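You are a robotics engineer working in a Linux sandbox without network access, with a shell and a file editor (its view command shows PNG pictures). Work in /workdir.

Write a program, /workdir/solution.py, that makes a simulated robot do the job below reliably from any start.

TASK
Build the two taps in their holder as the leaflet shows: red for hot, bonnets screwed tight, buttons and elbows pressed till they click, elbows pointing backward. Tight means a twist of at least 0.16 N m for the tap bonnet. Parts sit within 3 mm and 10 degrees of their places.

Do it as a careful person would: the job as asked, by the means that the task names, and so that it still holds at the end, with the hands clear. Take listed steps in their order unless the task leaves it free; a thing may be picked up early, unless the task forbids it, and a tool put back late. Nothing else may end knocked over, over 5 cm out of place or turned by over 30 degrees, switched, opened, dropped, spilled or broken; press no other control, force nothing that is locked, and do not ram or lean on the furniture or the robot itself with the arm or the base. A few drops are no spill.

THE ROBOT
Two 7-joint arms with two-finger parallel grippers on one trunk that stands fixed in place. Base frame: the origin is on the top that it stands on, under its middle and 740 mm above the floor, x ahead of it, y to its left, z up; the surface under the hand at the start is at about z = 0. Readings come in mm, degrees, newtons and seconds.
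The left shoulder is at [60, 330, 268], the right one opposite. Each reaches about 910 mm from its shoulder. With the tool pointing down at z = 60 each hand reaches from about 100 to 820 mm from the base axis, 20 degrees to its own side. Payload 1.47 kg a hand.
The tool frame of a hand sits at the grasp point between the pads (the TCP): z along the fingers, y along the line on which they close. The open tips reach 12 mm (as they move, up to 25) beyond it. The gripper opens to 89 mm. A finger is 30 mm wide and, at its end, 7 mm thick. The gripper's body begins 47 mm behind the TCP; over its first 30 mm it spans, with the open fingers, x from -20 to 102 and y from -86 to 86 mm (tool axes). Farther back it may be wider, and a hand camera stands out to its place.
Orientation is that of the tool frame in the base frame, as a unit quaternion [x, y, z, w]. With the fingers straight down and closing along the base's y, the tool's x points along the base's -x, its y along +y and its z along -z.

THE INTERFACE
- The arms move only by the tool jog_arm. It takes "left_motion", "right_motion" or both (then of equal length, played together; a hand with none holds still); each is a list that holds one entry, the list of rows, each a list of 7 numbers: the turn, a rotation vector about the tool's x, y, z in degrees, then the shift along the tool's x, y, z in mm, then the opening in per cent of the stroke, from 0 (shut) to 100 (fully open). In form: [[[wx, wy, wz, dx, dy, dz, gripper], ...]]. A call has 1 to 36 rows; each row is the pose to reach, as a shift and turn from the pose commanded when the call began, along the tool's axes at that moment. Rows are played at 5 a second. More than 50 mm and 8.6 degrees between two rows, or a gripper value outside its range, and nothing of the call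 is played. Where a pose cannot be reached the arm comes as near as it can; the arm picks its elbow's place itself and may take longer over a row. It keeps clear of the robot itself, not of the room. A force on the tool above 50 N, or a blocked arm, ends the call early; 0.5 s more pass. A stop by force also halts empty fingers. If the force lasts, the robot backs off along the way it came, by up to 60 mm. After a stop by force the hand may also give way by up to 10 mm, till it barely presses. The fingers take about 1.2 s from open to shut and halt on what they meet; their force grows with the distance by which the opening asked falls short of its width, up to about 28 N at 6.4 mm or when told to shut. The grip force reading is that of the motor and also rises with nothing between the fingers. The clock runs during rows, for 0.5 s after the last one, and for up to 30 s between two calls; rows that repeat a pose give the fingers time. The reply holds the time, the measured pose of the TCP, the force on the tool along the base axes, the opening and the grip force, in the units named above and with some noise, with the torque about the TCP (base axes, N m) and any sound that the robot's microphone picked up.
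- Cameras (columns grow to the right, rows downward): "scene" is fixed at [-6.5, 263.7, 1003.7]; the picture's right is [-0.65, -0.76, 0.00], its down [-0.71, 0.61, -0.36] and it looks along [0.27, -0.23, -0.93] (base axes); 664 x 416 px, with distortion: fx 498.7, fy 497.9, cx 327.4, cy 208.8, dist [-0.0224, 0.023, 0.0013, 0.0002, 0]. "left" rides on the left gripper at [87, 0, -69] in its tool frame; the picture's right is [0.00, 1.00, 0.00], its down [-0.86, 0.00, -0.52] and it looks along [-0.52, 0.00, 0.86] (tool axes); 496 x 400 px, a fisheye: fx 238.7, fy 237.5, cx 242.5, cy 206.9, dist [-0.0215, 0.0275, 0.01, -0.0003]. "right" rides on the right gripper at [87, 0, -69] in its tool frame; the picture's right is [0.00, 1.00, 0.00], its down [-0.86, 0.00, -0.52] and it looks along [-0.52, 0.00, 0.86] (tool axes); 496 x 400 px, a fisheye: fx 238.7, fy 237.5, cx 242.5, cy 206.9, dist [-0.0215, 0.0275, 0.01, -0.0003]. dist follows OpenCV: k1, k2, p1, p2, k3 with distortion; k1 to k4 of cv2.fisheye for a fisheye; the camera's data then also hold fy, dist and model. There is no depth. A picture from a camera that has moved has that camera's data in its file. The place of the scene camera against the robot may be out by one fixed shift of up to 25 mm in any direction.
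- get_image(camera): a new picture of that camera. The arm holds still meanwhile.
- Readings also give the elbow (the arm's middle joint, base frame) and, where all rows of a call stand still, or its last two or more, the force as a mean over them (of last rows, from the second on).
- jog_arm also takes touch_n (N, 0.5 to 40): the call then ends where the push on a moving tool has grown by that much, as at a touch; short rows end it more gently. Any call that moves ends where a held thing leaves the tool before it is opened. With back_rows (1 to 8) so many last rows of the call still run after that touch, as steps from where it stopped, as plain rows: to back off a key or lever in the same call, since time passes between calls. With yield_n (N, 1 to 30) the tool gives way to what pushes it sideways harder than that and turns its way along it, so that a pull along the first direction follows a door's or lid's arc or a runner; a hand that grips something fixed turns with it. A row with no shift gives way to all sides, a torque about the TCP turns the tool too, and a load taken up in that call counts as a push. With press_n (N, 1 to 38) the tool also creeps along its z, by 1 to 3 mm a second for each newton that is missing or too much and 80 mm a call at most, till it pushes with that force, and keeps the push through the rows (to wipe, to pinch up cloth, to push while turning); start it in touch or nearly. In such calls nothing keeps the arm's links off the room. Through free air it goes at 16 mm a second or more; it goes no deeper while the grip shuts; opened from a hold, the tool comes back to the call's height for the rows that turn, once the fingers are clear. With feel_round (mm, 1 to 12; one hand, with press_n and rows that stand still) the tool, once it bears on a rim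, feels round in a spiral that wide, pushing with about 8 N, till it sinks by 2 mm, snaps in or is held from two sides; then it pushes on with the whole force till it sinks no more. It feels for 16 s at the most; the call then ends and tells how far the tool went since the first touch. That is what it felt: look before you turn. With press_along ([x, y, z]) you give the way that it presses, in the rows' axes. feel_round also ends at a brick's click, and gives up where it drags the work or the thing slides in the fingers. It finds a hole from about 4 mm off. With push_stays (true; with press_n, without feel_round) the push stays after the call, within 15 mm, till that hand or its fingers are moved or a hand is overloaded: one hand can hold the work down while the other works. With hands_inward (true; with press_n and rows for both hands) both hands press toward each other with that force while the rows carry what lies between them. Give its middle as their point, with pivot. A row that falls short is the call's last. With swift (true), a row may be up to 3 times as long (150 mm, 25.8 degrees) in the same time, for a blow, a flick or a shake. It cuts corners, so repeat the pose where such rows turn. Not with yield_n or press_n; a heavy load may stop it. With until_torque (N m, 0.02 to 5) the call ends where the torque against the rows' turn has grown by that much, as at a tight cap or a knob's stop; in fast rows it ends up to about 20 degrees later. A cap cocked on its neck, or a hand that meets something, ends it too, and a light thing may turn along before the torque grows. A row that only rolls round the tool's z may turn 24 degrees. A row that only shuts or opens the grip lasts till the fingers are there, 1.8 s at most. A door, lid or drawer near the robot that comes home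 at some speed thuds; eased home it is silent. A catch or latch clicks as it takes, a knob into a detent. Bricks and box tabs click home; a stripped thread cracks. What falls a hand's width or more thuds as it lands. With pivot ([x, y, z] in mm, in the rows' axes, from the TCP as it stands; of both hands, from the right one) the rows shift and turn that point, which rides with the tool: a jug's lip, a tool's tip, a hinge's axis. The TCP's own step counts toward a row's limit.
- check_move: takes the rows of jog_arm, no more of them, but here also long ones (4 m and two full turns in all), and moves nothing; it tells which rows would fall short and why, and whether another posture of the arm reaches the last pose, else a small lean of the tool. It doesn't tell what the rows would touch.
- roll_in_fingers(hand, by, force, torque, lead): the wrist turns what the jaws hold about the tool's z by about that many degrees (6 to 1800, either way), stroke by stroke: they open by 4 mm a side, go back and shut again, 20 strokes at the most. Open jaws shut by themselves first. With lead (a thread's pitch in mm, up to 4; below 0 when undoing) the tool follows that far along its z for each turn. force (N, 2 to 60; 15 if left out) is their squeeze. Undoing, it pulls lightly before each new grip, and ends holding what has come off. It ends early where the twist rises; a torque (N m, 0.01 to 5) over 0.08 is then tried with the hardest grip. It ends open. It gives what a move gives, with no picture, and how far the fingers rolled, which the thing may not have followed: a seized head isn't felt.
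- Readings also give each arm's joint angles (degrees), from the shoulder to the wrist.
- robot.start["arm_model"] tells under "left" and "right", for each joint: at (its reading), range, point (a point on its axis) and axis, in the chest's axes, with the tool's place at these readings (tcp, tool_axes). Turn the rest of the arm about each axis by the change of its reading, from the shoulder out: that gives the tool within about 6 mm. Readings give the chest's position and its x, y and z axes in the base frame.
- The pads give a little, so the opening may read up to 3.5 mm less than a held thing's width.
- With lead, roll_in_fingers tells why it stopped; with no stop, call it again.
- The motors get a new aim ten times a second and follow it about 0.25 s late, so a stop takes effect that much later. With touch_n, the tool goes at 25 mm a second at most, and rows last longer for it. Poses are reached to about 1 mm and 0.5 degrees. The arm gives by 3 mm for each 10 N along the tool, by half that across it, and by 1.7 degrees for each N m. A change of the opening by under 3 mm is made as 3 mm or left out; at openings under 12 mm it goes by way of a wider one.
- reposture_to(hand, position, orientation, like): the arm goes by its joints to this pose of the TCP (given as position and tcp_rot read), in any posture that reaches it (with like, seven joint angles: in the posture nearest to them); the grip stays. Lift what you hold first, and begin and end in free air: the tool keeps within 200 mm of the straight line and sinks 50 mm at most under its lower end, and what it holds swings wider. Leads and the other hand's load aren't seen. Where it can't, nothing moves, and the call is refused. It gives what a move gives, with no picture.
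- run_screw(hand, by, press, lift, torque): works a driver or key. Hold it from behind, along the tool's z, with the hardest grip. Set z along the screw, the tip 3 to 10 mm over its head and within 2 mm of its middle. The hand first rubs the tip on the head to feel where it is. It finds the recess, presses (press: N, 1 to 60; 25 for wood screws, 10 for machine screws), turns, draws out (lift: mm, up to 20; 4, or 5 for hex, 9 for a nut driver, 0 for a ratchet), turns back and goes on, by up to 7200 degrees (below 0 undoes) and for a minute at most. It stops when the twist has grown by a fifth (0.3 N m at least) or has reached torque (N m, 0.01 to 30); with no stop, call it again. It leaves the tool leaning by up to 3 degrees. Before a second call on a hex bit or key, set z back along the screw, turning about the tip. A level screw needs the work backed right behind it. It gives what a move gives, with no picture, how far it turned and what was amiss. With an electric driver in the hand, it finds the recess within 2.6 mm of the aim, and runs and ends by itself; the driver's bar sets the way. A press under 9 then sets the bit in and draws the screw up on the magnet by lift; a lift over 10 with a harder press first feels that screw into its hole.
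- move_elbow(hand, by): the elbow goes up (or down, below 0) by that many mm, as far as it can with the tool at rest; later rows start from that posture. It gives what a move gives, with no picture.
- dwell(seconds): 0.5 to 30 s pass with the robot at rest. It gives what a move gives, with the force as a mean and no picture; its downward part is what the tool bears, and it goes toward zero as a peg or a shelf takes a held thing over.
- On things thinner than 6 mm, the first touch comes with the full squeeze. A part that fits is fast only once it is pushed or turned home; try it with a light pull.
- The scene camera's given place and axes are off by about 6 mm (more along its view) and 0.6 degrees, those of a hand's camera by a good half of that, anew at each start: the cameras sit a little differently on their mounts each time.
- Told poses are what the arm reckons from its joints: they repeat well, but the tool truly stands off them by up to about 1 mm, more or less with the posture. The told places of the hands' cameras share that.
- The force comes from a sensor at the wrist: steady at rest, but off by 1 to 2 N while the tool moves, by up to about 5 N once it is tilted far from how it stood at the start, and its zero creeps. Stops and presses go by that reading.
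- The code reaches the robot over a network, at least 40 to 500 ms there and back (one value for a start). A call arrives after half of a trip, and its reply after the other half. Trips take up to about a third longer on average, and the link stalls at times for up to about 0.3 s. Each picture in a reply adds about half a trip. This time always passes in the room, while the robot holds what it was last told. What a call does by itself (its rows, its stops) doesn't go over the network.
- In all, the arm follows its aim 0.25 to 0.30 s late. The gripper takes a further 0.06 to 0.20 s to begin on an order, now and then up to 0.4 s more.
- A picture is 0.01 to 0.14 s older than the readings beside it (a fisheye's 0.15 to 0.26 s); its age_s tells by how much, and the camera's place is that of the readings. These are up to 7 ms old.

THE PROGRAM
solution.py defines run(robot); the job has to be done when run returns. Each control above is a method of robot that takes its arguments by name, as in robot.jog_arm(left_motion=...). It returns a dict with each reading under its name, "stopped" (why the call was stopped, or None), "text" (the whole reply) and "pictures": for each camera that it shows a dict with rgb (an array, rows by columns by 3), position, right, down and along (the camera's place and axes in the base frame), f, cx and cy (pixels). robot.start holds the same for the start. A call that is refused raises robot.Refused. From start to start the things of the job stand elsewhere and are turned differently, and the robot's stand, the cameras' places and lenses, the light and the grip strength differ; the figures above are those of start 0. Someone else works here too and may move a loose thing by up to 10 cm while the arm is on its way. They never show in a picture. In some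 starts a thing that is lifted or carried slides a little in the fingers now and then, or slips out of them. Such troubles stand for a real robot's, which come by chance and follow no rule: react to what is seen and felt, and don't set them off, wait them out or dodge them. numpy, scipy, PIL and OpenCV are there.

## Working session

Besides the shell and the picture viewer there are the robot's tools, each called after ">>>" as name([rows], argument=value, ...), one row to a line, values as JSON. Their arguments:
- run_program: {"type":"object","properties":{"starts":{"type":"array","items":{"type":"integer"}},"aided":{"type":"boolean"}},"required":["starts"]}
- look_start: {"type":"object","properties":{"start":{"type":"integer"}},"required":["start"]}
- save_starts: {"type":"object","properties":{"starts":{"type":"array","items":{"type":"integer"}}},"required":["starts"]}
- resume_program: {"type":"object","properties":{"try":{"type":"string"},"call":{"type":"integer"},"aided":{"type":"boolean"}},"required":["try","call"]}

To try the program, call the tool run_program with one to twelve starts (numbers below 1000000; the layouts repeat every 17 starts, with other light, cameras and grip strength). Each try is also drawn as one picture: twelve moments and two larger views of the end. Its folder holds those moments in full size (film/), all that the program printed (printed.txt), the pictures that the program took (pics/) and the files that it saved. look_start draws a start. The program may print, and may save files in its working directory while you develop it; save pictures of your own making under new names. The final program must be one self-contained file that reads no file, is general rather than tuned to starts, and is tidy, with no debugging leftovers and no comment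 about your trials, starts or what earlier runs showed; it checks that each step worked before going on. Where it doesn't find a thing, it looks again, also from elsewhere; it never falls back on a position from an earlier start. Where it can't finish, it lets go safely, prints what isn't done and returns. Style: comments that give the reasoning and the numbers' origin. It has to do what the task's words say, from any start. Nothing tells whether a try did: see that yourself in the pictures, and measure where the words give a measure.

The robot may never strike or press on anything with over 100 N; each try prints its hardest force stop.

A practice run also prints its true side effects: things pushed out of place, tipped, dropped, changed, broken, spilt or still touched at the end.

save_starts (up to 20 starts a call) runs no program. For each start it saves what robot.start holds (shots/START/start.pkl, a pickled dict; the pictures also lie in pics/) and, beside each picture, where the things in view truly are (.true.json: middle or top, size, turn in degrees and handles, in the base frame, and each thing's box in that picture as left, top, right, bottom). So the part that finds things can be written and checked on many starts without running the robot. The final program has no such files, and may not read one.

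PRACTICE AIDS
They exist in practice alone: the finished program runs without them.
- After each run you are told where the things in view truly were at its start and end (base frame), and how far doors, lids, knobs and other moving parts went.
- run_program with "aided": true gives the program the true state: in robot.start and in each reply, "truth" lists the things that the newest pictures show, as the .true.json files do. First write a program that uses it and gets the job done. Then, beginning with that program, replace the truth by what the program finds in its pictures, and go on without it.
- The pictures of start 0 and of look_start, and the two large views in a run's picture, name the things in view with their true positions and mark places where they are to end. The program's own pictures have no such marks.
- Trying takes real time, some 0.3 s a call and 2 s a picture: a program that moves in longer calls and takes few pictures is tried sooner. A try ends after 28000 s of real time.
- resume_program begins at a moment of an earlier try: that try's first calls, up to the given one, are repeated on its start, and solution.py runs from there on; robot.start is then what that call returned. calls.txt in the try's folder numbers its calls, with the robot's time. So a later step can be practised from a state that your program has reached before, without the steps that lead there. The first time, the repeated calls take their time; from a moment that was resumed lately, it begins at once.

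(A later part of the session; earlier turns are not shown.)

>>> run_program(starts=[318,319,320,321,322,306,310,313,307,308,309,311])

```text
start 318: the program ran to its end; ended at 1539 s after 964 calls; force stops 0; side effects: none; picture: runs/039_start318/film.png
truly, at the start (base frame, mm): tap block middle [324.0, -265.0, 28.0], turned -71.0 degrees; valve seal middle [362.0, 226.0, 12.0], turned -66.0 degrees; red plunger middle [164.0, 186.0, 23.0], turned -175.0 degrees; spring middle [372.0, 377.0, 7.0], turned -176.0 degrees; brass washer middle [325.0, 235.0, 16.0], turned -90.0 degrees; valve seal middle [183.0, 368.0, 6.0], turned 149.0 degrees; blue plunger middle [238.0, 363.0, 23.0], turned -78.0 degrees; spring middle [374.0, -125.0, 7.0], turned 74.0 degrees; brass washer middle [325.0, 175.0, 16.0], turned -90.0 degrees; tap bonnet middle [361.0, 41.0, 12.0], turned 127.0 degrees; red push button middle [126.0, 25.0, 7.0], turned -54.0 degrees; red hose elbow middle [330.0, -50.0, 11.0], turned 42.0 degrees; tap bonnet middle [454.0, -405.0, 12.0], turned -129.0 degrees; blue push button middle [34.0, 134.0, 7.0], turned 129.0 degrees; blue hose elbow middle [411.0, -84.0, 8.0], turned -159.0 degrees; tap leaflet middle [566.0, -62.0, 133.0], turned -85.0 degrees
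truly, at the end (base frame, mm): tap block middle [270.0, -20.0, 38.0], turned -90.0 degrees; valve seal middle [248.0, 22.0, 44.0], turned -117.0 degrees; red plunger middle [164.0, 186.0, 23.0], turned -175.0 degrees; spring middle [372.0, 377.0, 7.0], turned -176.0 degrees; brass washer middle [325.0, 235.0, 16.0], turned -90.0 degrees; valve seal middle [-35.0, -416.0, 9.0], turned -160.0 degrees; blue plunger middle [238.0, 363.0, 23.0], turned -78.0 degrees; spring middle [374.0, -125.0, 7.0], turned 74.0 degrees; brass washer middle [325.0, 175.0, 16.0], turned -90.0 degrees; tap bonnet middle [361.0, 41.0, 12.0], turned 127.0 degrees; red push button middle [126.0, 25.0, 7.0], turned -54.0 degrees; red hose elbow middle [330.0, -50.0, 11.0], turned 42.0 degrees; tap bonnet middle [454.0, -405.0, 12.0], turned -129.0 degrees; blue push button middle [34.0, 134.0, 7.0], turned 129.0 degrees; blue hose elbow middle [411.0, -84.0, 8.0], turned -159.0 degrees; filter housing middle [313.0, 442.0, 58.0], turned -90.0 degrees
The blue tap's seal: it slipped out of the fingers.
The blue tap's seal: it was not found.
The blue tap's seal: it was not found.
The blue tap's seal: it was not found.
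The blue tap's seal: it was not found.
The blue tap's seal: it was not found.
Stopped: the blue tap's seal could not be fitted. Not done: seal (blue), plunger (red), plunger (blue), spring (red), spring (blue), washer (red), washer (blue), bonnet (red), bonnet (blue), button (red), button (blue), elbow (red), elbow (blue)

start 319: the program ran to its end; ended at 1720 s after 1162 calls; force stops 0; side effects: none; picture: runs/039_start319/film.png
truly, at the start (base frame, mm): tap block middle [118.0, -195.0, 28.0], turned 20.0 degrees; valve seal middle [172.0, -27.0, 6.0], turned 17.0 degrees; red plunger middle [94.0, 225.0, 23.0], turned -4.0 degrees; spring middle [303.0, 134.0, 13.0], turned -153.0 degrees; brass washer middle [375.0, 185.0, 16.0], turned -90.0 degrees; valve seal middle [497.0, 159.0, 6.0], turned 80.0 degrees; blue plunger middle [423.0, -59.0, 23.0], turned 129.0 degrees; spring middle [149.0, 25.0, 7.0], turned -122.0 degrees; brass washer middle [375.0, 125.0, 16.0], turned -90.0 degrees; tap bonnet middle [413.0, -181.0, 12.0], turned 78.0 degrees; red push button middle [199.0, 205.0, 7.0], turned 101.0 degrees; red hose elbow middle [531.0, -435.0, 8.0], turned 93.0 degrees; tap bonnet middle [217.0, -434.0, 12.0], turned 43.0 degrees; blue push button middle [365.0, 63.0, 7.0], turned 119.0 degrees; blue hose elbow middle [447.0, -301.0, 8.0], turned 179.0 degrees; tap leaflet middle [621.0, -80.0, 133.0], turned -89.0 degrees
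truly, at the end (base frame, mm): tap block middle [320.0, -70.0, 38.0], turned -91.0 degrees; tap bonnet middle [298.0, -28.0, 68.0], turned 97.0 degrees; red push button middle [298.0, -29.0, 95.0], turned 116.0 degrees; red hose elbow middle [356.0, -29.0, 64.0], turned -94.0 degrees; tap bonnet middle [297.0, -112.0, 68.0], turned 115.0 degrees; blue push button middle [297.0, -113.0, 95.0], turned 102.0 degrees; blue hose elbow middle [355.0, -113.0, 64.0], turned -93.0 degrees; white cartridge middle [258.0, 482.0, 35.0], turned -90.0 degrees; filter housing middle [268.0, 392.0, 58.0], turned -90.0 degrees; green cartridge middle [333.0, 482.0, 35.0], turned -90.0 degrees; filter housing middle [363.0, 392.0, 58.0], turned -90.0 degrees; black cartridge middle [408.0, 482.0, 35.0], turned -90.0 degrees; filter housing middle [458.0, 392.0, 58.0], turned -90.0 degrees; filter base middle [308.0, 710.0, 29.0], turned -90.0 degrees; flow knob middle [433.0, 547.0, 8.0], turned -90.0 degrees; check valve middle [433.0, 600.0, 9.0], turned -90.0 degrees
Both taps are built.

start 320: the program ran to its end; ended at 1734 s after 1192 calls; force stops 0; side effects: none; picture: runs/039_start320/film.png
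truly, at the start (base frame, mm): tap block middle [194.0, -370.0, 28.0], turned 90.0 degrees; valve seal middle [235.0, -72.0, 6.0], turned -75.0 degrees; red plunger middle [468.0, -110.0, 23.0], turned 138.0 degrees; spring middle [336.0, 256.0, 13.0], turned 108.0 degrees; brass washer middle [375.0, 185.0, 16.0], turned -90.0 degrees; valve seal middle [215.0, -163.0, 6.0], turned 100.0 degrees; blue plunger middle [273.0, 320.0, 23.0], turned -42.0 degrees; spring middle [299.0, -228.0, 7.0], turned 58.0 degrees; brass washer middle [375.0, 125.0, 16.0], turned -90.0 degrees; tap bonnet middle [173.0, -249.0, 12.0], turned 28.0 degrees; red push button middle [337.0, 75.0, 7.0], turned 111.0 degrees; red hose elbow middle [378.0, -463.0, 8.0], turned 160.0 degrees; tap bonnet middle [154.0, -51.0, 12.0], turned 131.0 degrees; blue push button middle [162.0, 107.0, 7.0], turned -42.0 degrees; blue hose elbow middle [389.0, -133.0, 8.0], turned 175.0 degrees; tap leaflet middle [612.0, -102.0, 133.0], turned -88.0 degrees
truly, at the end (base frame, mm): tap block middle [320.0, -70.0, 38.0], turned -90.0 degrees; blue plunger middle [298.0, -112.0, 73.0], turned -55.0 degrees; tap bonnet middle [298.0, -112.0, 68.0], turned 43.0 degrees; red push button middle [298.0, -28.0, 95.0], turned 93.0 degrees; red hose elbow middle [356.0, -29.0, 64.0], turned -93.0 degrees; tap bonnet middle [298.0, -28.0, 68.0], turned 117.0 degrees; blue push button middle [298.0, -111.0, 95.0], turned -73.0 degrees; blue hose elbow middle [356.0, -112.0, 64.0], turned -90.0 degrees; white cartridge middle [258.0, 482.0, 35.0], turned -90.0 degrees; filter housing middle [268.0, 392.0, 58.0], turned -90.0 degrees; green cartridge middle [333.0, 482.0, 35.0], turned -90.0 degrees;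 filter housing middle [363.0, 392.0, 58.0], turned -90.0 degrees; black cartridge middle [408.0, 482.0, 35.0], turned -90.0 degrees; filter housing middle [458.0, 392.0, 58.0], turned -90.0 degrees; filter base middle [308.0, 710.0, 29.0], turned -90.0 degrees; flow knob middle [433.0, 547.0, 8.0], turned -90.0 degrees
Both taps are built.

start 321: the program ran to its end; ended at 2044 s after 1221 calls; force stops 0; side effects: none; picture: runs/039_start321/film.png
truly, at the start (base frame, mm): tap block middle [144.0, -625.0, 28.0], turned -62.0 degrees; valve seal middle [165.0, -31.0, 6.0], turned 137.0 degrees; red plunger middle [347.0, 132.0, 23.0], turned -46.0 degrees; spring middle [561.0, 75.0, 7.0], turned -45.0 degrees; brass washer middle [375.0, -15.0, 16.0], turned -90.0 degrees; valve seal middle [79.0, -17.0, 6.0], turned 179.0 degrees; blue plunger middle [424.0, -246.0, 23.0], turned -86.0 degrees; spring middle [489.0, 120.0, 7.0], turned -66.0 degrees; brass washer middle [375.0, -75.0, 16.0], turned -90.0 degrees; tap bonnet middle [461.0, -580.0, 12.0], turned -13.0 degrees; red push button middle [544.0, 32.0, 7.0], turned 155.0 degrees; red hose elbow middle [177.0, -425.0, 8.0], turned -176.0 degrees; tap bonnet middle [454.0, -424.0, 12.0], turned 70.0 degrees; blue push button middle [166.0, 20.0, 7.0], turned 99.0 degrees; blue hose elbow middle [409.0, -311.0, 8.0], turned -130.0 degrees; parts board middle [348.0, -15.0, 7.0], turned -90.0 degrees
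truly, at the end (base frame, mm): tap block middle [320.0, -270.0, 38.0], turned -90.0 degrees; tap bonnet middle [297.0, -312.0, 68.0], turned 18.0 degrees; red push button middle [298.0, -228.0, 95.0], turned 95.0 degrees; red hose elbow middle [356.0, -228.0, 64.0], turned -90.0 degrees; tap bonnet middle [298.0, -228.0, 68.0], turned 103.0 degrees; blue push button middle [297.0, -313.0, 95.0], turned 100.0 degrees; blue hose elbow middle [355.0, -312.0, 64.0], turned -88.0 degrees; green cartridge middle [333.0, 282.0, 35.0], turned -90.0 degrees; flow knob middle [433.0, 347.0, 8.0], turned -90.0 degrees; black cartridge middle [408.0, 282.0, 35.0], turned -90.0 degrees; filter leaflet middle [632.0, 510.0, 133.0], turned -90.0 degrees; filter housing middle [268.0, 192.0, 58.0], turned -90.0 degrees; filter housing middle [363.0, 192.0, 58.0], turned -90.0 degrees
Both taps are built.

start 322: the program ran to its end; ended at 2054 s after 1229 calls; force stops 0; side effects: none; picture: runs/039_start322/film.png
truly, at the start (base frame, mm): tap block middle [284.0, -207.0, 28.0], turned -1.0 degrees; valve seal middle [225.0, 333.0, 6.0], turned 171.0 degrees; red plunger middle [160.0, 28.0, 23.0], turned 118.0 degrees; spring middle [443.0, 331.0, 7.0], turned 0.0 degrees; brass washer middle [375.0, 185.0, 16.0], turned -90.0 degrees; valve seal middle [175.0, -73.0, 6.0], turned -90.0 degrees; blue plunger middle [184.0, -32.0, 23.0], turned -109.0 degrees; spring middle [153.0, 228.0, 7.0], turned -130.0 degrees; brass washer middle [375.0, 125.0, 16.0], turned -90.0 degrees; tap bonnet middle [447.0, -226.0, 12.0], turned -137.0 degrees; red push button middle [462.0, 70.0, 7.0], turned -148.0 degrees; red hose elbow middle [230.0,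 -299.0, 8.0], turned 25.0 degrees; tap bonnet middle [423.0, -118.0, 12.0], turned 66.0 degrees; blue push button middle [514.0, 327.0, 7.0], turned -45.0 degrees; blue hose elbow middle [386.0, -314.0, 8.0], turned 179.0 degrees; tap leaflet middle [607.0, -113.0, 133.0], turned -90.0 degrees
truly, at the end (base frame, mm): tap block middle [320.0, -70.0, 38.0], turned -90.0 degrees; tap bonnet middle [298.0, -112.0, 68.0], turned -107.0 degrees; red push button middle [299.0, -28.0, 95.0], turned -173.0 degrees; red hose elbow middle [356.0, -28.0, 64.0], turned -87.0 degrees; tap bonnet middle [298.0, -28.0, 68.0], turned 92.0 degrees; blue push button middle [298.0, -112.0, 95.0], turned -97.0 degrees; blue hose elbow middle [356.0, -113.0, 64.0], turned -94.0 degrees; white cartridge middle [258.0, 482.0, 35.0], turned -90.0 degrees; filter housing middle [268.0, 392.0, 58.0], turned -90.0 degrees; green cartridge middle [333.0, 482.0, 35.0], turned -90.0 degrees; filter housing middle [363.0, 392.0, 58.0], turned -90.0 degrees; black cartridge middle [408.0, 482.0, 35.0], turned -90.0 degrees; filter housing middle [458.0, 392.0, 58.0], turned -90.0 degrees; filter base middle [308.0, 710.0, 29.0], turned -90.0 degrees; flow knob middle [433.0, 547.0, 8.0], turned -90.0 degrees; check valve middle [433.0, 600.0, 9.0], turned -90.0 degrees
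Both taps are built.

start 306: the program ran to its end; ended at 2405 s after 1264 calls; force stops 0; side effects: none; picture: runs/039_start306/film.png
truly, at the start (base frame, mm): tap block middle [203.0, -344.0, 28.0], turned 94.0 degrees; valve seal middle [216.0, 341.0, 12.0], turned 96.0 degrees; red plunger middle [99.0, 248.0, 6.0], turned -95.0 degrees; spring middle [286.0, 367.0, 13.0], turned 94.0 degrees; brass washer middle [275.0, 285.0, 16.0], turned -90.0 degrees; valve seal middle [275.0, -133.0, 6.0], turned 34.0 degrees; blue plunger middle [318.0, 146.0, 23.0], turned 180.0 degrees; spring middle [257.0, 195.0, 13.0], turned 178.0 degrees; brass washer middle [275.0, 225.0, 16.0], turned -90.0 degrees; tap bonnet middle [311.0, -78.0, 12.0], turned -127.0 degrees; red push button middle [171.0, 428.0, 7.0], turned -128.0 degrees; red hose elbow middle [29.0, -223.0, 8.0], turned 50.0 degrees; tap bonnet middle [306.0, 97.0, 12.0], turned -52.0 degrees; blue push button middle [94.0, 98.0, 7.0], turned -105.0 degrees; blue hose elbow middle [409.0, -289.0, 8.0], turned 11.0 degrees; tap leaflet middle [511.0, 26.0, 133.0], turned -87.0 degrees
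truly, at the end (base frame, mm): tap block middle [220.0, 29.0, 38.0], turned -90.0 degrees; tap bonnet middle [198.0, -13.0, 68.0], turned -110.0 degrees; red push button middle [198.0, 72.0, 95.0], turned -115.0 degrees; red hose elbow middle [256.0, 71.0, 64.0], turned -89.0 degrees; tap bonnet middle [198.0, 71.0, 68.0], turned -63.0 degrees; blue push button middle [199.0, -12.0, 95.0], turned -121.0 degrees; blue hose elbow middle [256.0, -13.0, 64.0], turned -93.0 degrees; filter housing middle [263.0, 492.0, 58.0], turned -90.0 degrees; filter housing middle [358.0, 492.0, 58.0], turned -90.0 degrees; filter housing middle [168.0, 492.0, 58.0], turned -90.0 degrees; black cartridge middle [308.0, 582.0, 35.0], turned -90.0 degrees; box of labels middle [533.0, 525.0, 28.0], turned -87.0 degrees; parts board middle [248.0, 285.0, 7.0], turned -90.0 degrees; box of sanitiser middle [533.0, 420.0, 28.0], turned -92.0 degrees; box of test strips middle [608.0, 525.0, 50.0], turned -87.0 degrees; filter leaflet middle [532.0, 810.0, 133.0], turned -90.0 degrees
The red tap's plunger: it slipped out of the fingers.
Both taps are built.

start 310: the program ran to its end; ended at 2212 s after 1393 calls; force stops 0; side effects: none; picture: runs/039_start310/film.png
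truly, at the start (base frame, mm): tap block middle [195.0, -229.0, 28.0], turned 56.0 degrees; valve seal middle [62.0, 430.0, 6.0], turned -59.0 degrees; red plunger middle [570.0, 296.0, 23.0], turned 97.0 degrees; spring middle [491.0, 295.0, 7.0], turned 32.0 degrees; brass washer middle [310.0, 324.0, 16.0], turned -84.0 degrees; valve seal middle [131.0, 92.0, 6.0], turned -120.0 degrees; blue plunger middle [403.0, 170.0, 23.0], turned -147.0 degrees; spring middle [287.0, 457.0, 7.0], turned 65.0 degrees; brass washer middle [317.0, 265.0, 16.0], turned -84.0 degrees; tap bonnet middle [76.0, 65.0, 12.0], turned 64.0 degrees; red push button middle [73.0, 190.0, 7.0], turned -140.0 degrees; red hose elbow middle [389.0, 35.0, 8.0], turned -121.0 degrees; tap bonnet middle [283.0, -23.0, 12.0], turned -29.0 degrees; blue push button middle [226.0, 268.0, 13.0], turned 29.0 degrees; blue hose elbow middle [120.0, -14.0, 8.0], turned -164.0 degrees; tap leaflet middle [558.0, 28.0, 133.0], turned -93.0 degrees
truly, at the end (base frame, mm): tap block middle [270.0, 80.0, 38.0], turned -91.0 degrees; tap bonnet middle [248.0, 122.0, 68.0], turned 48.0 degrees; red push button middle [248.0, 122.0, 95.0], turned -113.0 degrees; red hose elbow middle [306.0, 121.0, 64.0], turned -93.0 degrees; tap bonnet middle [248.0, 38.0, 68.0], turned -24.0 degrees; blue push button middle [248.0, 38.0, 95.0], turned 14.0 degrees; blue hose elbow middle [306.0, 37.0, 64.0], turned -91.0 degrees; filter housing middle [408.0, 542.0, 58.0], turned -90.0 degrees; green cartridge middle [283.0, 632.0, 35.0], turned -90.0 degrees; white cartridge middle [208.0, 632.0, 35.0], turned -90.0 degrees; parts board middle [284.0, 322.0, 7.0], turned -84.0 degrees; box of labels middle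 [583.0, 575.0, 28.0], turned -87.0 degrees; box of sanitiser middle [583.0, 470.0, 28.0], turned -92.0 degrees; filter base middle [258.0, 860.0, 29.0], turned -90.0 degrees
The block: the block does not go in.
The red tap's seal: it is no longer where it was seen.
The blue tap's spring: it is no longer where it was seen.
Both taps are built.

start 313: the program ran to its end; ended at 1853 s after 1242 calls; force stops 0; side effects: none; picture: runs/039_start313/film.png
truly, at the start (base frame, mm): tap block middle [386.0, -120.0, 28.0], turned -104.0 degrees; valve seal middle [438.0, 118.0, 6.0], turned -48.0 degrees; red plunger middle [506.0, 374.0, 23.0], turned 96.0 degrees; spring middle [193.0, 235.0, 7.0], turned -64.0 degrees; brass washer middle [375.0, 285.0, 16.0], turned -90.0 degrees; valve seal middle [284.0, -109.0, 6.0], turned -34.0 degrees; blue plunger middle [345.0, 415.0, 23.0], turned -144.0 degrees; spring middle [220.0, 102.0, 7.0], turned -17.0 degrees; brass washer middle [375.0, 225.0, 16.0], turned -90.0 degrees; tap bonnet middle [577.0, -318.0, 12.0], turned 111.0 degrees; red push button middle [179.0, 174.0, 7.0], turned 165.0 degrees; red hose elbow middle [289.0, -210.0, 8.0], turned -2.0 degrees; tap bonnet middle [312.0, -403.0, 12.0], turned 176.0 degrees; blue push button middle [249.0, 358.0, 13.0], turned -166.0 degrees; blue hose elbow middle [462.0, -352.0, 8.0], turned 86.0 degrees; tap leaflet middle [601.0, -30.0, 133.0], turned -96.0 degrees
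truly, at the end (base frame, mm): tap block middle [320.0, 31.0, 38.0], turned -90.0 degrees; tap bonnet middle [298.0, -11.0, 68.0], turned 169.0 degrees; red push button middle [298.0, 72.0, 95.0], turned 150.0 degrees; red hose elbow middle [356.0, 72.0, 64.0], turned -94.0 degrees; tap bonnet middle [298.0, 73.0, 68.0], turned -110.0 degrees; blue push button middle [298.0, -11.0, 95.0], turned 178.0 degrees; blue hose elbow middle [356.0, -11.0, 64.0], turned -89.0 degrees; filter housing middle [268.0, 492.0, 58.0], turned -90.0 degrees; filter housing middle [363.0, 492.0, 58.0], turned -90.0 degrees; filter housing middle [458.0, 492.0, 58.0], turned -90.0 degrees; black cartridge middle [408.0, 582.0, 35.0], turned -90.0 degrees; parts board middle [348.0, 285.0, 7.0], turned -90.0 degrees
Both taps are built.

start 307: the program ran to its end; ended at 2343 s after 1408 calls; force stops 0; side effects: none; picture: runs/039_start307/film.png
truly, at the start (base frame, mm): tap block middle [242.0, -196.0, 28.0], turned 63.0 degrees; valve seal middle [491.0, 382.0, 6.0], turned 63.0 degrees; red plunger middle [556.0, 248.0, 23.0], turned 177.0 degrees; spring middle [424.0, 110.0, 7.0], turned 156.0 degrees; brass washer middle [358.0, 284.0, 16.0], turned -90.0 degrees; valve seal middle [302.0, 411.0, 6.0], turned -68.0 degrees; blue plunger middle [439.0, 211.0, 29.0], turned -27.0 degrees; spring middle [404.0, 38.0, 7.0], turned -146.0 degrees; brass washer middle [358.0, 224.0, 16.0], turned -90.0 degrees; tap bonnet middle [220.0, -63.0, 12.0], turned -132.0 degrees; red push button middle [433.0, -64.0, 7.0], turned 37.0 degrees; red hose elbow middle [419.0, -207.0, 8.0], turned -111.0 degrees; tap bonnet middle [351.0, -253.0, 12.0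], turned 124.0 degrees; blue push button middle [447.0, 379.0, 11.0], turned 120.0 degrees; blue hose elbow middle [211.0, -305.0, 8.0], turned 41.0 degrees; tap leaflet middle [591.0, -9.0, 133.0], turned -90.0 degrees
truly, at the end (base frame, mm): tap block middle [320.0, 30.0, 38.0], turned -90.0 degrees; red plunger middle [299.0, 72.0, 73.0], turned 130.0 degrees; tap bonnet middle [298.0, 72.0, 68.0], turned -132.0 degrees; red push button middle [299.0, 72.0, 95.0], turned 52.0 degrees; red hose elbow middle [356.0, 71.0, 64.0], turned -89.0 degrees; tap bonnet middle [298.0, -12.0, 68.0], turned 168.0 degrees; blue push button middle [299.0, -13.0, 95.0], turned 56.0 degrees; blue hose elbow middle [356.0, -12.0, 64.0], turned -89.0 degrees; filter housing middle [268.0, 492.0, 58.0], turned -90.0 degrees; filter housing middle [363.0, 492.0, 58.0], turned -90.0 degrees; white cartridge middle [258.0, 582.0, 35.0], turned -90.0 degrees; green cartridge middle [333.0, 582.0, 35.0], turned -90.0 degrees; filter housing middle [458.0, 492.0, 58.0], turned -90.0 degrees; black cartridge middle [408.0, 582.0, 35.0], turned -90.0 degrees; flow knob middle [433.0, 647.0, 8.0], turned -90.0 degrees; check valve middle [433.0, 700.0, 9.0], turned -90.0 degrees
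The red tap's spring: it is no longer where it was seen.
The red tap's washer: it slipped out of the fingers.
The blue tap's washer: it slipped out of the fingers.
The blue tap's washer: it slipped out of the fingers.
The red tap's elbow: it slipped out of the fingers.
Both taps are built.

start 308: the program ran to its end; ended at 1885 s after 1288 calls; force stops 0; side effects: none; picture: runs/039_start308/film.png
truly, at the start (base frame, mm): tap block middle [176.0, -136.0, 28.0], turned 108.0 degrees; valve seal middle [202.0, 184.0, 6.0], turned -103.0 degrees; red plunger middle [89.0, 232.0, 23.0], turned -114.0 degrees; spring middle [321.0, 321.0, 13.0], turned 69.0 degrees; brass washer middle [375.0, 285.0, 16.0], turned -90.0 degrees; valve seal middle [416.0, 212.0, 12.0], turned -103.0 degrees; blue plunger middle [132.0, 92.0, 23.0], turned -48.0 degrees; spring middle [301.0, 395.0, 6.0], turned 6.0 degrees; brass washer middle [375.0, 225.0, 16.0], turned -90.0 degrees; tap bonnet middle [397.0, -197.0, 12.0], turned 127.0 degrees; red push button middle [510.0, 262.0, 7.0], turned -34.0 degrees; red hose elbow middle [316.0, -160.0, 8.0], turned 163.0 degrees; tap bonnet middle [246.0, -324.0, 12.0], turned -154.0 degrees; blue push button middle [363.0, 418.0, 7.0], turned 170.0 degrees; blue hose elbow middle [413.0, -14.0, 8.0], turned 44.0 degrees; tap leaflet middle [614.0, -28.0, 133.0], turned -88.0 degrees
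truly, at the end (base frame, mm): tap block middle [320.0, 30.0, 38.0], turned -90.0 degrees; red plunger middle [298.0, 72.0, 73.0], turned -81.0 degrees; tap bonnet middle [297.0, 72.0, 68.0], turned 157.0 degrees; red push button middle [298.0, 72.0, 95.0], turned -79.0 degrees; red hose elbow middle [355.0, 73.0, 64.0], turned -87.0 degrees; tap bonnet middle [298.0, -12.0, 68.0], turned -124.0 degrees; blue push button middle [298.0, -12.0, 95.0], turned 139.0 degrees; blue hose elbow middle [355.0, -11.0, 64.0], turned -86.0 degrees; filter housing middle [268.0, 492.0, 58.0], turned -90.0 degrees; filter housing middle [363.0, 492.0, 58.0], turned -90.0 degrees; white cartridge middle [258.0, 582.0, 35.0], turned -90.0 degrees; green cartridge middle [333.0, 582.0, 35.0], turned -90.0 degrees; filter housing middle [458.0, 492.0, 58.0], turned -90.0 degrees; black cartridge middle [408.0, 582.0, 35.0], turned -90.0 degrees; flow knob middle [433.0, 647.0, 8.0], turned -90.0 degrees; check valve middle [433.0, 700.0, 9.0], turned -90.0 degrees
The blue tap's seal: it is no longer where it was seen.
The blue tap's spring: it is no longer where it was seen.
Both taps are built.

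start 309: the program ran to its end; ended at 2244 s after 1359 calls; force stops 0; side effects: none; picture: runs/039_start309/film.png
truly, at the start (base frame, mm): tap block middle [201.0, -121.0, 28.0], turned 179.0 degrees; valve seal middle [161.0, 312.0, 6.0], turned 104.0 degrees; red plunger middle [431.0, 327.0, 29.0], turned -31.0 degrees; spring middle [256.0, 279.0, 13.0], turned -71.0 degrees; brass washer middle [375.0, 285.0, 16.0], turned -90.0 degrees; valve seal middle [427.0, 47.0, 6.0], turned -100.0 degrees; blue plunger middle [145.0, 86.0, 23.0], turned 102.0 degrees; spring middle [354.0, -100.0, 7.0], turned -178.0 degrees; brass washer middle [375.0, 225.0, 16.0], turned -90.0 degrees; tap bonnet middle [363.0, -170.0, 12.0], turned 49.0 degrees; red push button middle [369.0, 179.0, 10.0], turned 44.0 degrees; red hose elbow middle [471.0, -276.0, 8.0], turned -119.0 degrees; tap bonnet middle [536.0, -218.0, 12.0], turned 5.0 degrees; blue push button middle [483.0, 301.0, 7.0], turned 72.0 degrees; blue hose elbow middle [401.0, -349.0, 8.0], turned -137.0 degrees; tap leaflet middle [603.0, 38.0, 133.0], turned -85.0 degrees
truly, at the end (base frame, mm): tap block middle [320.0, 30.0, 38.0], turned -90.0 degrees; tap bonnet middle [298.0, 72.0, 68.0], turned 79.0 degrees; red push button middle [298.0, 71.0, 95.0], turned 61.0 degrees; red hose elbow middle [356.0, 72.0, 64.0], turned -88.0 degrees; tap bonnet middle [298.0, -12.0, 68.0], turned 49.0 degrees; blue push button middle [298.0, -12.0, 95.0], turned 33.0 degrees; blue hose elbow middle [356.0, -12.0, 64.0], turned -89.0 degrees; filter housing middle [268.0, 492.0, 58.0], turned -90.0 degrees; filter housing middle [363.0, 492.0, 58.0], turned -90.0 degrees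; white cartridge middle [258.0, 582.0, 35.0], turned -90.0 degrees; green cartridge middle [333.0, 582.0, 35.0], turned -90.0 degrees; filter housing middle [458.0, 492.0, 58.0], turned -90.0 degrees; black cartridge middle [408.0, 582.0, 35.0], turned -90.0 degrees; filter base middle [308.0, 810.0, 29.0], turned -90.0 degrees; parts board middle [348.0, 285.0, 7.0], turned -90.0 degrees
The blue tap's button: it slipped out of the fingers.
The blue tap's elbow: it slipped out of the fingers.
Both taps are built.

start 311: the program ran to its end; ended at 2281 s after 1244 calls; force stops 0; side effects: none; picture: runs/039_start311/film.png
truly, at the start (base frame, mm): tap block middle [402.0, -325.0, 28.0], turned 75.0 degrees; valve seal middle [426.0, 136.0, 6.0], turned -66.0 degrees; red plunger middle [212.0, 79.0, 23.0], turned 58.0 degrees; spring middle [441.0, 219.0, 13.0], turned -130.0 degrees; brass washer middle [375.0, 285.0, 16.0], turned -90.0 degrees; valve seal middle [215.0, 2.0, 6.0], turned 161.0 degrees; blue plunger middle [486.0, 406.0, 23.0], turned 3.0 degrees; spring middle [403.0, 422.0, 7.0], turned -3.0 degrees; brass washer middle [375.0, 225.0, 16.0], turned -90.0 degrees; tap bonnet middle [150.0, 37.0, 12.0], turned -44.0 degrees; red push button middle [288.0, 173.0, 7.0], turned -68.0 degrees; red hose elbow middle [119.0, -163.0, 8.0], turned 84.0 degrees; tap bonnet middle [289.0, -191.0, 12.0], turned 138.0 degrees; blue push button middle [164.0, 277.0, 7.0], turned 107.0 degrees; blue hose elbow middle [404.0, -30.0, 8.0], turned 149.0 degrees; tap leaflet middle [580.0, 29.0, 133.0], turned -92.0 degrees
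truly, at the end (base frame, mm): tap block middle [320.0, 31.0, 38.0], turned -90.0 degrees; red plunger middle [298.0, 72.0, 73.0], turned 73.0 degrees; tap bonnet middle [298.0, -11.0, 68.0], turned -29.0 degrees; red push button middle [298.0, 72.0, 95.0], turned -84.0 degrees; red hose elbow middle [356.0, 73.0, 64.0], turned -89.0 degrees; tap bonnet middle [298.0, 73.0, 68.0], turned 155.0 degrees; blue push button middle [298.0, -12.0, 95.0], turned 75.0 degrees; blue hose elbow middle [356.0, -11.0, 64.0], turned -86.0 degrees; filter housing middle [268.0, 492.0, 58.0], turned -90.0 degrees; filter housing middle [363.0, 492.0, 58.0], turned -90.0 degrees; white cartridge middle [258.0, 582.0, 35.0], turned -90.0 degrees; green cartridge middle [333.0, 582.0, 35.0], turned -90.0 degrees; filter housing middle [458.0, 492.0, 58.0], turned -90.0 degrees; black cartridge middle [408.0, 582.0, 35.0], turned -90.0 degrees; flow knob middle [433.0, 647.0, 8.0], turned -90.0 degrees; check valve middle [433.0, 700.0, 9.0], turned -90.0 degrees
Both taps are built.
```

View /workdir/runs/039_start318/film.png

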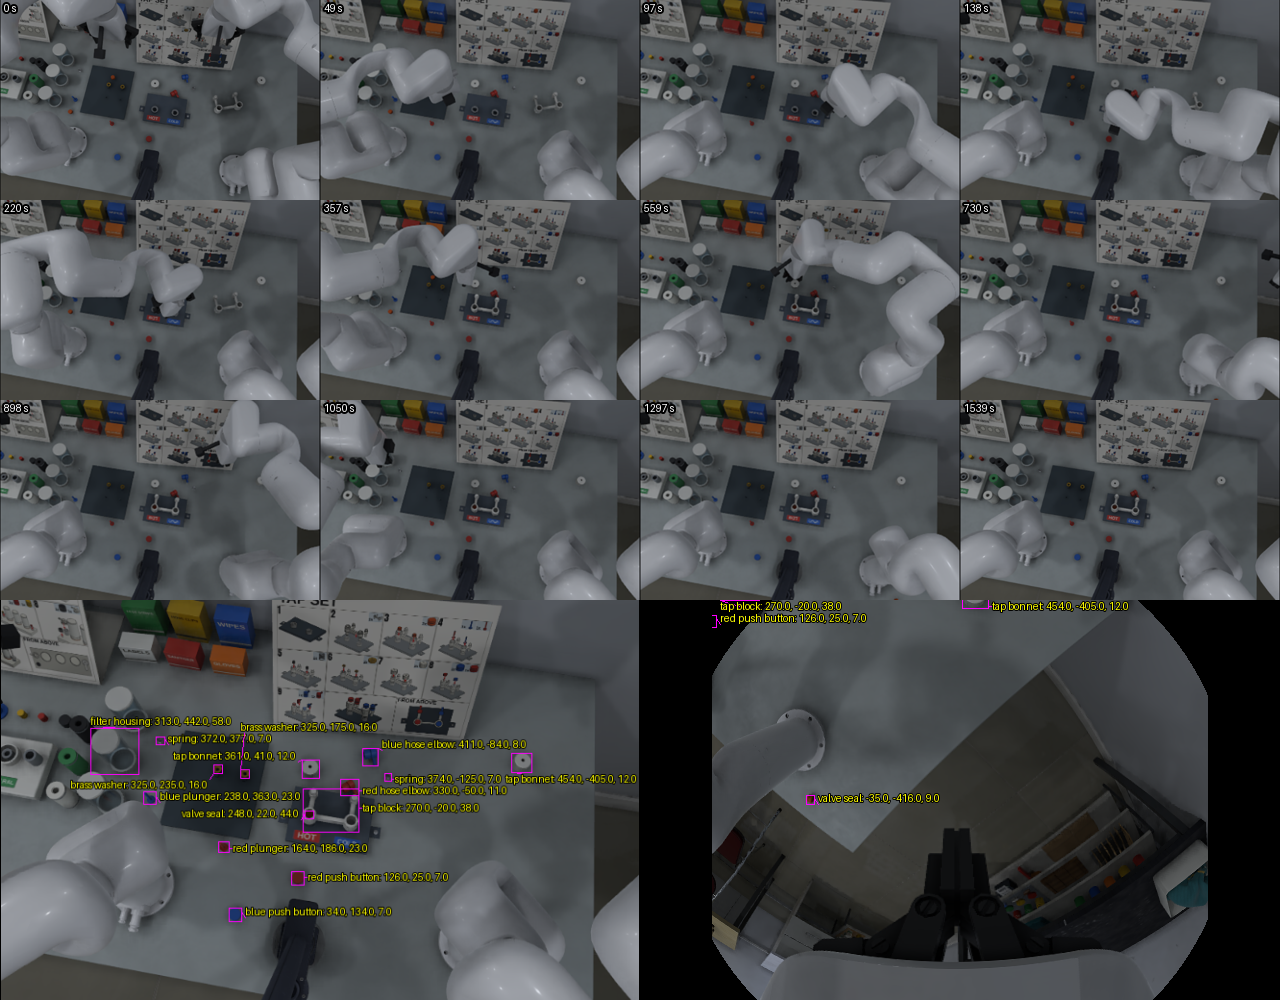

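```bash
cd /workdir && cp solution.py solution_039.py && cat runs/039_start318/printed.txt | head -20 && grep -n "left the tool" runs/039_start318/calls.txt | head; wc -l runs/039_start318/calls.txt; ls runs/039_start318/pics | wc -l; head -c 600 runs/039_start318/calls.txt
```

```text
The blue tap's seal: it slipped out of the fingers.
The blue tap's seal: it was not found.
The blue tap's seal: it was not found.
The blue tap's seal: it was not found.
The blue tap's seal: it was not found.
The blue tap's seal: it was not found.
Stopped: the blue tap's seal could not be fitted. Not done: seal (blue), plunger (red), plunger (blue), spring (red), spring (blue), washer (red), washer (blue), bonnet (red), bonnet (blue), button (red), button (blue), elbow (red), elbow (blue)
961 runs/039_start318/calls.txt
546
1 3.0 s reposture_to
2 5.4 s jog_arm
3 9.5 s reposture_to
4 11.9 s jog_arm
5 15.1 s reposture_to
6 16.6 s dwell
7 17.0 s get_image
8 18.8 s reposture_to
9 20.2 s dwell
10 20.7 s get_image
11 22.4 s reposture_to
12 23.9 s dwell
13 24.3 s get_image
14 26.0 s reposture_to
15 27.5 s dwell
16 28.0 s get_image
17 30.5 s reposture_to
18 32.0 s dwell
19 32.4 s get_image
20 38.1 s reposture_to
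21 39.6 s dwell
22 40.0 s get_image
23 41.8 s reposture_to
24 43.3 s dwell
25 43.8 s get_image
26 45.6 s reposture_to
27 47.0 s dwell
28 47.5 s get_image
29 49.3 s reposture_to
30 50.8 s dwell
31 51.2 s get_image
```

```bash
cd /workdir && cat src/70_survey.py
```

```text
# ---------------------------------------------------------------- looking round

def pictures_from(arm, poses, room, count=None):
    """Pictures from those of the poses that the arm can reach, up to a count."""
    shots = []
    for T in poses:
        if len(shots) != count and arm.postures(T[None], room)[1][0] > 0:
            with contextlib.suppress(NoWay):
                arm.travel(T, room, 0.0)
                shots.append(arm.look())
    return shots


def sweep(arm, room, wanted, turned=0):
    """Pictures from two arcs round the arm's foot, 210 mm up, where their y is wanted."""
    stations = [(bearing + turned, 390, 210, 90) for bearing in range(-52, 53, 13)]
    stations += [(bearing + turned, 270, 210, 270) for bearing in range(91, -72, -18)]
    return pictures_from(arm, [T for T in (arm.station(*station) for station in stations) if wanted(T[1, 3])], room)


def survey(arms, bench):
    """Finds the holder, learns on it how the cameras are mounted, and takes stock of the bench."""
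    room, shots, seen = bench.room(), [], []
    for arm in arms:
        arm.park(room)
    for turned in (0, 7):
        if not seen:
            shots += [shot for arm in arms for shot in sweep(arm, room, lambda y: abs(y) < 400, turned)]
            seen = [T for T in map(holder_in, shots) if T is not None]
    if not seen:
        raise Trouble("the holder was not found")
    holder = min(seen, key=lambda T: sum(np.linalg.norm(T[:3, 3] - other[:3, 3]) for other in seen))
    middle = placed(holder, np.array([-17, 0, 15.0]))
    for arm in arms[::-1]:
        # Views from all round and with some lean tell the mount from the holder's place; the last are spares.
        views = [(35, 0, 8), (35, 0, 30), (110, 20, 25), (110, 0, 8), (180, -20, 10), (180, 0, 30), (250, 0, 8), (325, 20, 25),
                 (325, 0, 8), (285, 0, 25), (250, 20, 25), (215, 0, 15), (145, 0, 25), (70, -15, 10), (70, 15, 25)]
        poses = [view_of(middle, heading(middle - arm.foot) + arm.sign * twist, lean, 175, off) for twist, lean, off in views]
        try:
            calibrate(arm, pictures_from(arm, poses, room, 9))
        except Trouble:
            calibrate(arm, pictures_from(arm, [shifted(T, 25 * Z) for T in poses[::-1]], room))
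        shots += sweep(arm, room, lambda y: abs(y) >= 400 and abs(y - holder[1, 3]) < 600)
        mine = [shot for shot in shots if shot.side == arm.side]
        arm.cast = np.median([shot.cast for shot in mine], 0)
        for shot in mine:
            shot.mount(arm.mount)
            shot.cast = arm.cast
    bench.holder = between(arms[0].holder, arms[1].holder, 0.5)
    bench.chart(shots)


def look_round(arm, bench, point, distance, count, R):
    """Pictures of a point from above and from round about, with the hand turned as nearly like R as may be."""
    room, shots = bench.room(), []
    hand = np.r_[finger_points(0), hand_points(0)]
    facing = heading(R[:, 1]) - 90
    for slant, bearing in ((22, 90), (0, 0), (22, -90), (27, 180), (25, 135), (25, -135), (24, 0), (24, 45), (24, -45)):
        way = turn(Z, facing + bearing) @ turn(Y, slant) @ Z
        if len(shots) == count or room.headroom(point + np.arange(60, distance, 5)[:, None] * way, 5) < 0:
            continue
        options = [(yaw, lean, far) for yaw in range(-180, 180, 20) for lean in (0, -20, 20) for far in (0, 40, 90)]
        poses = np.array([pose(tool_axes(facing + yaw, lean), point + (distance + far) * way) @ pose(p=-CAMERA)
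                          for yaw, lean, far in options])
        # The point has to lie well inside the picture, and short of the fingers.
        sight, cloud = -way @ poses[:, :3, :3], placed(poses, hand)
        good = (np.abs(np.degrees(np.arctan2(-sight[:, 0], sight[:, 2])) - 13) < 16) & (np.abs(sight[:, 1]) < 0.6)
        good &= (room.headroom(cloud, 14) > 10) & (cloud[..., 2].min(1) > room.loose_top + 10)
        if good.any():
            poses, cost = poses[good], (np.abs(options) / (60, 25, 35)).sum(1)[good]
            merit = arm.postures(poses, room)[1]
            best = np.argsort(np.where(merit > 0, cost - 2 * merit, np.inf))[:2]
            shots += pictures_from(arm, poses[best], room, 1)
    return shots


def nearest_arm(arms, point):
    return min(arms, key=lambda arm: np.linalg.norm(point - arm.foot))


def inspect(arm, bench, part, R):
    """The part as close pictures show it, or None if it is not there; what lies round it is taken down anew."""
    shots = look_round(arm, bench, part.middle, 190 if part.kind == "block" else 160, 4, R)
    if len(shots) < 2:
        raise Trouble(f"the {arm.side} camera gets no view of it")
    known = part in bench.loose
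    bench.forget(part)
    before = bench.loose
    bench.scan(shots, part.middle, np.full(2, 130 if part.kind == "block" else 90), close=True)
    for seen in bench.candidates(part.kind, part.colour):
        if np.linalg.norm(seen.middle - part.middle) < 25 and seen in bench.loose and seen not in before:
            bench.forget(seen)
            bench.loose.append(settle(seen, shots))
            return bench.loose[-1]
    if known:
        bench.missed.append((part.kind, part.middle))
    return None


def search(arms, bench, point):
    """Looks round a point from higher up; with no point, over the whole bench."""
    if point is None:
        room, y = bench.room(), bench.holder[1, 3]
        shots = [shot for arm in arms for shot in sweep(arm, room, lambda there: abs(there - y) < 650, 5)]
        bench.scan(shots, np.array([300, y, 0]), np.array([340, 600]), close=False)
    else:
        arm, point = nearest_arm(arms, point), point * (1, 1, 0)
        R, shots = tool_axes(heading(point - arm.foot) + 90 * arm.sign), []
        for axes in (R, turn(Z, 180 * arm.sign) @ R):
            shots += look_round(arm, bench, point, 260, 3, axes)
        bench.scan(shots, point, np.full(2, 200), close=False)


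def find(kind, colour, seat, arms, bench):
    """A loose part of a kind as the arm that is to take it has just seen it, and the plan for it."""
    everywhere = False
    while True:
        for _ in range(8):
            parts = bench.candidates(kind, colour)
            if not parts:
                break
            part, looked = parts[0], []
            best = plan(part, seat, arms, bench)
            arm = best.arm or nearest_arm(arms, part.middle)
            # Each arm reckons places a little differently, so the one that takes the part has to have seen it.
            while part is not None and arm not in looked:
                R = best.grip.pick[:3, :3] if best.arm else tool_axes(heading(part.middle - arm.foot) + 90 * arm.sign)
                part = inspect(arm, bench, part, R)
                looked.append(arm)
                if part is not None:
                    best = plan(part, seat, arms, bench, R)
                    arm = best.arm or arm
            if part is not None:
                if best.arm is None:
                    for arm in arms:
                        arm.barred = []
                    raise Trouble("no way was found to take it to its place")
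                return part, best
        places = [place for lost, place in bench.missed if lost == kind]
        if everywhere:
            raise Trouble("it was not found")
        everywhere = not places
        bench.missed = [entry for entry in bench.missed if everywhere or entry[1] is not places[-1]]
        search(arms, bench, None if everywhere else places[-1])
```

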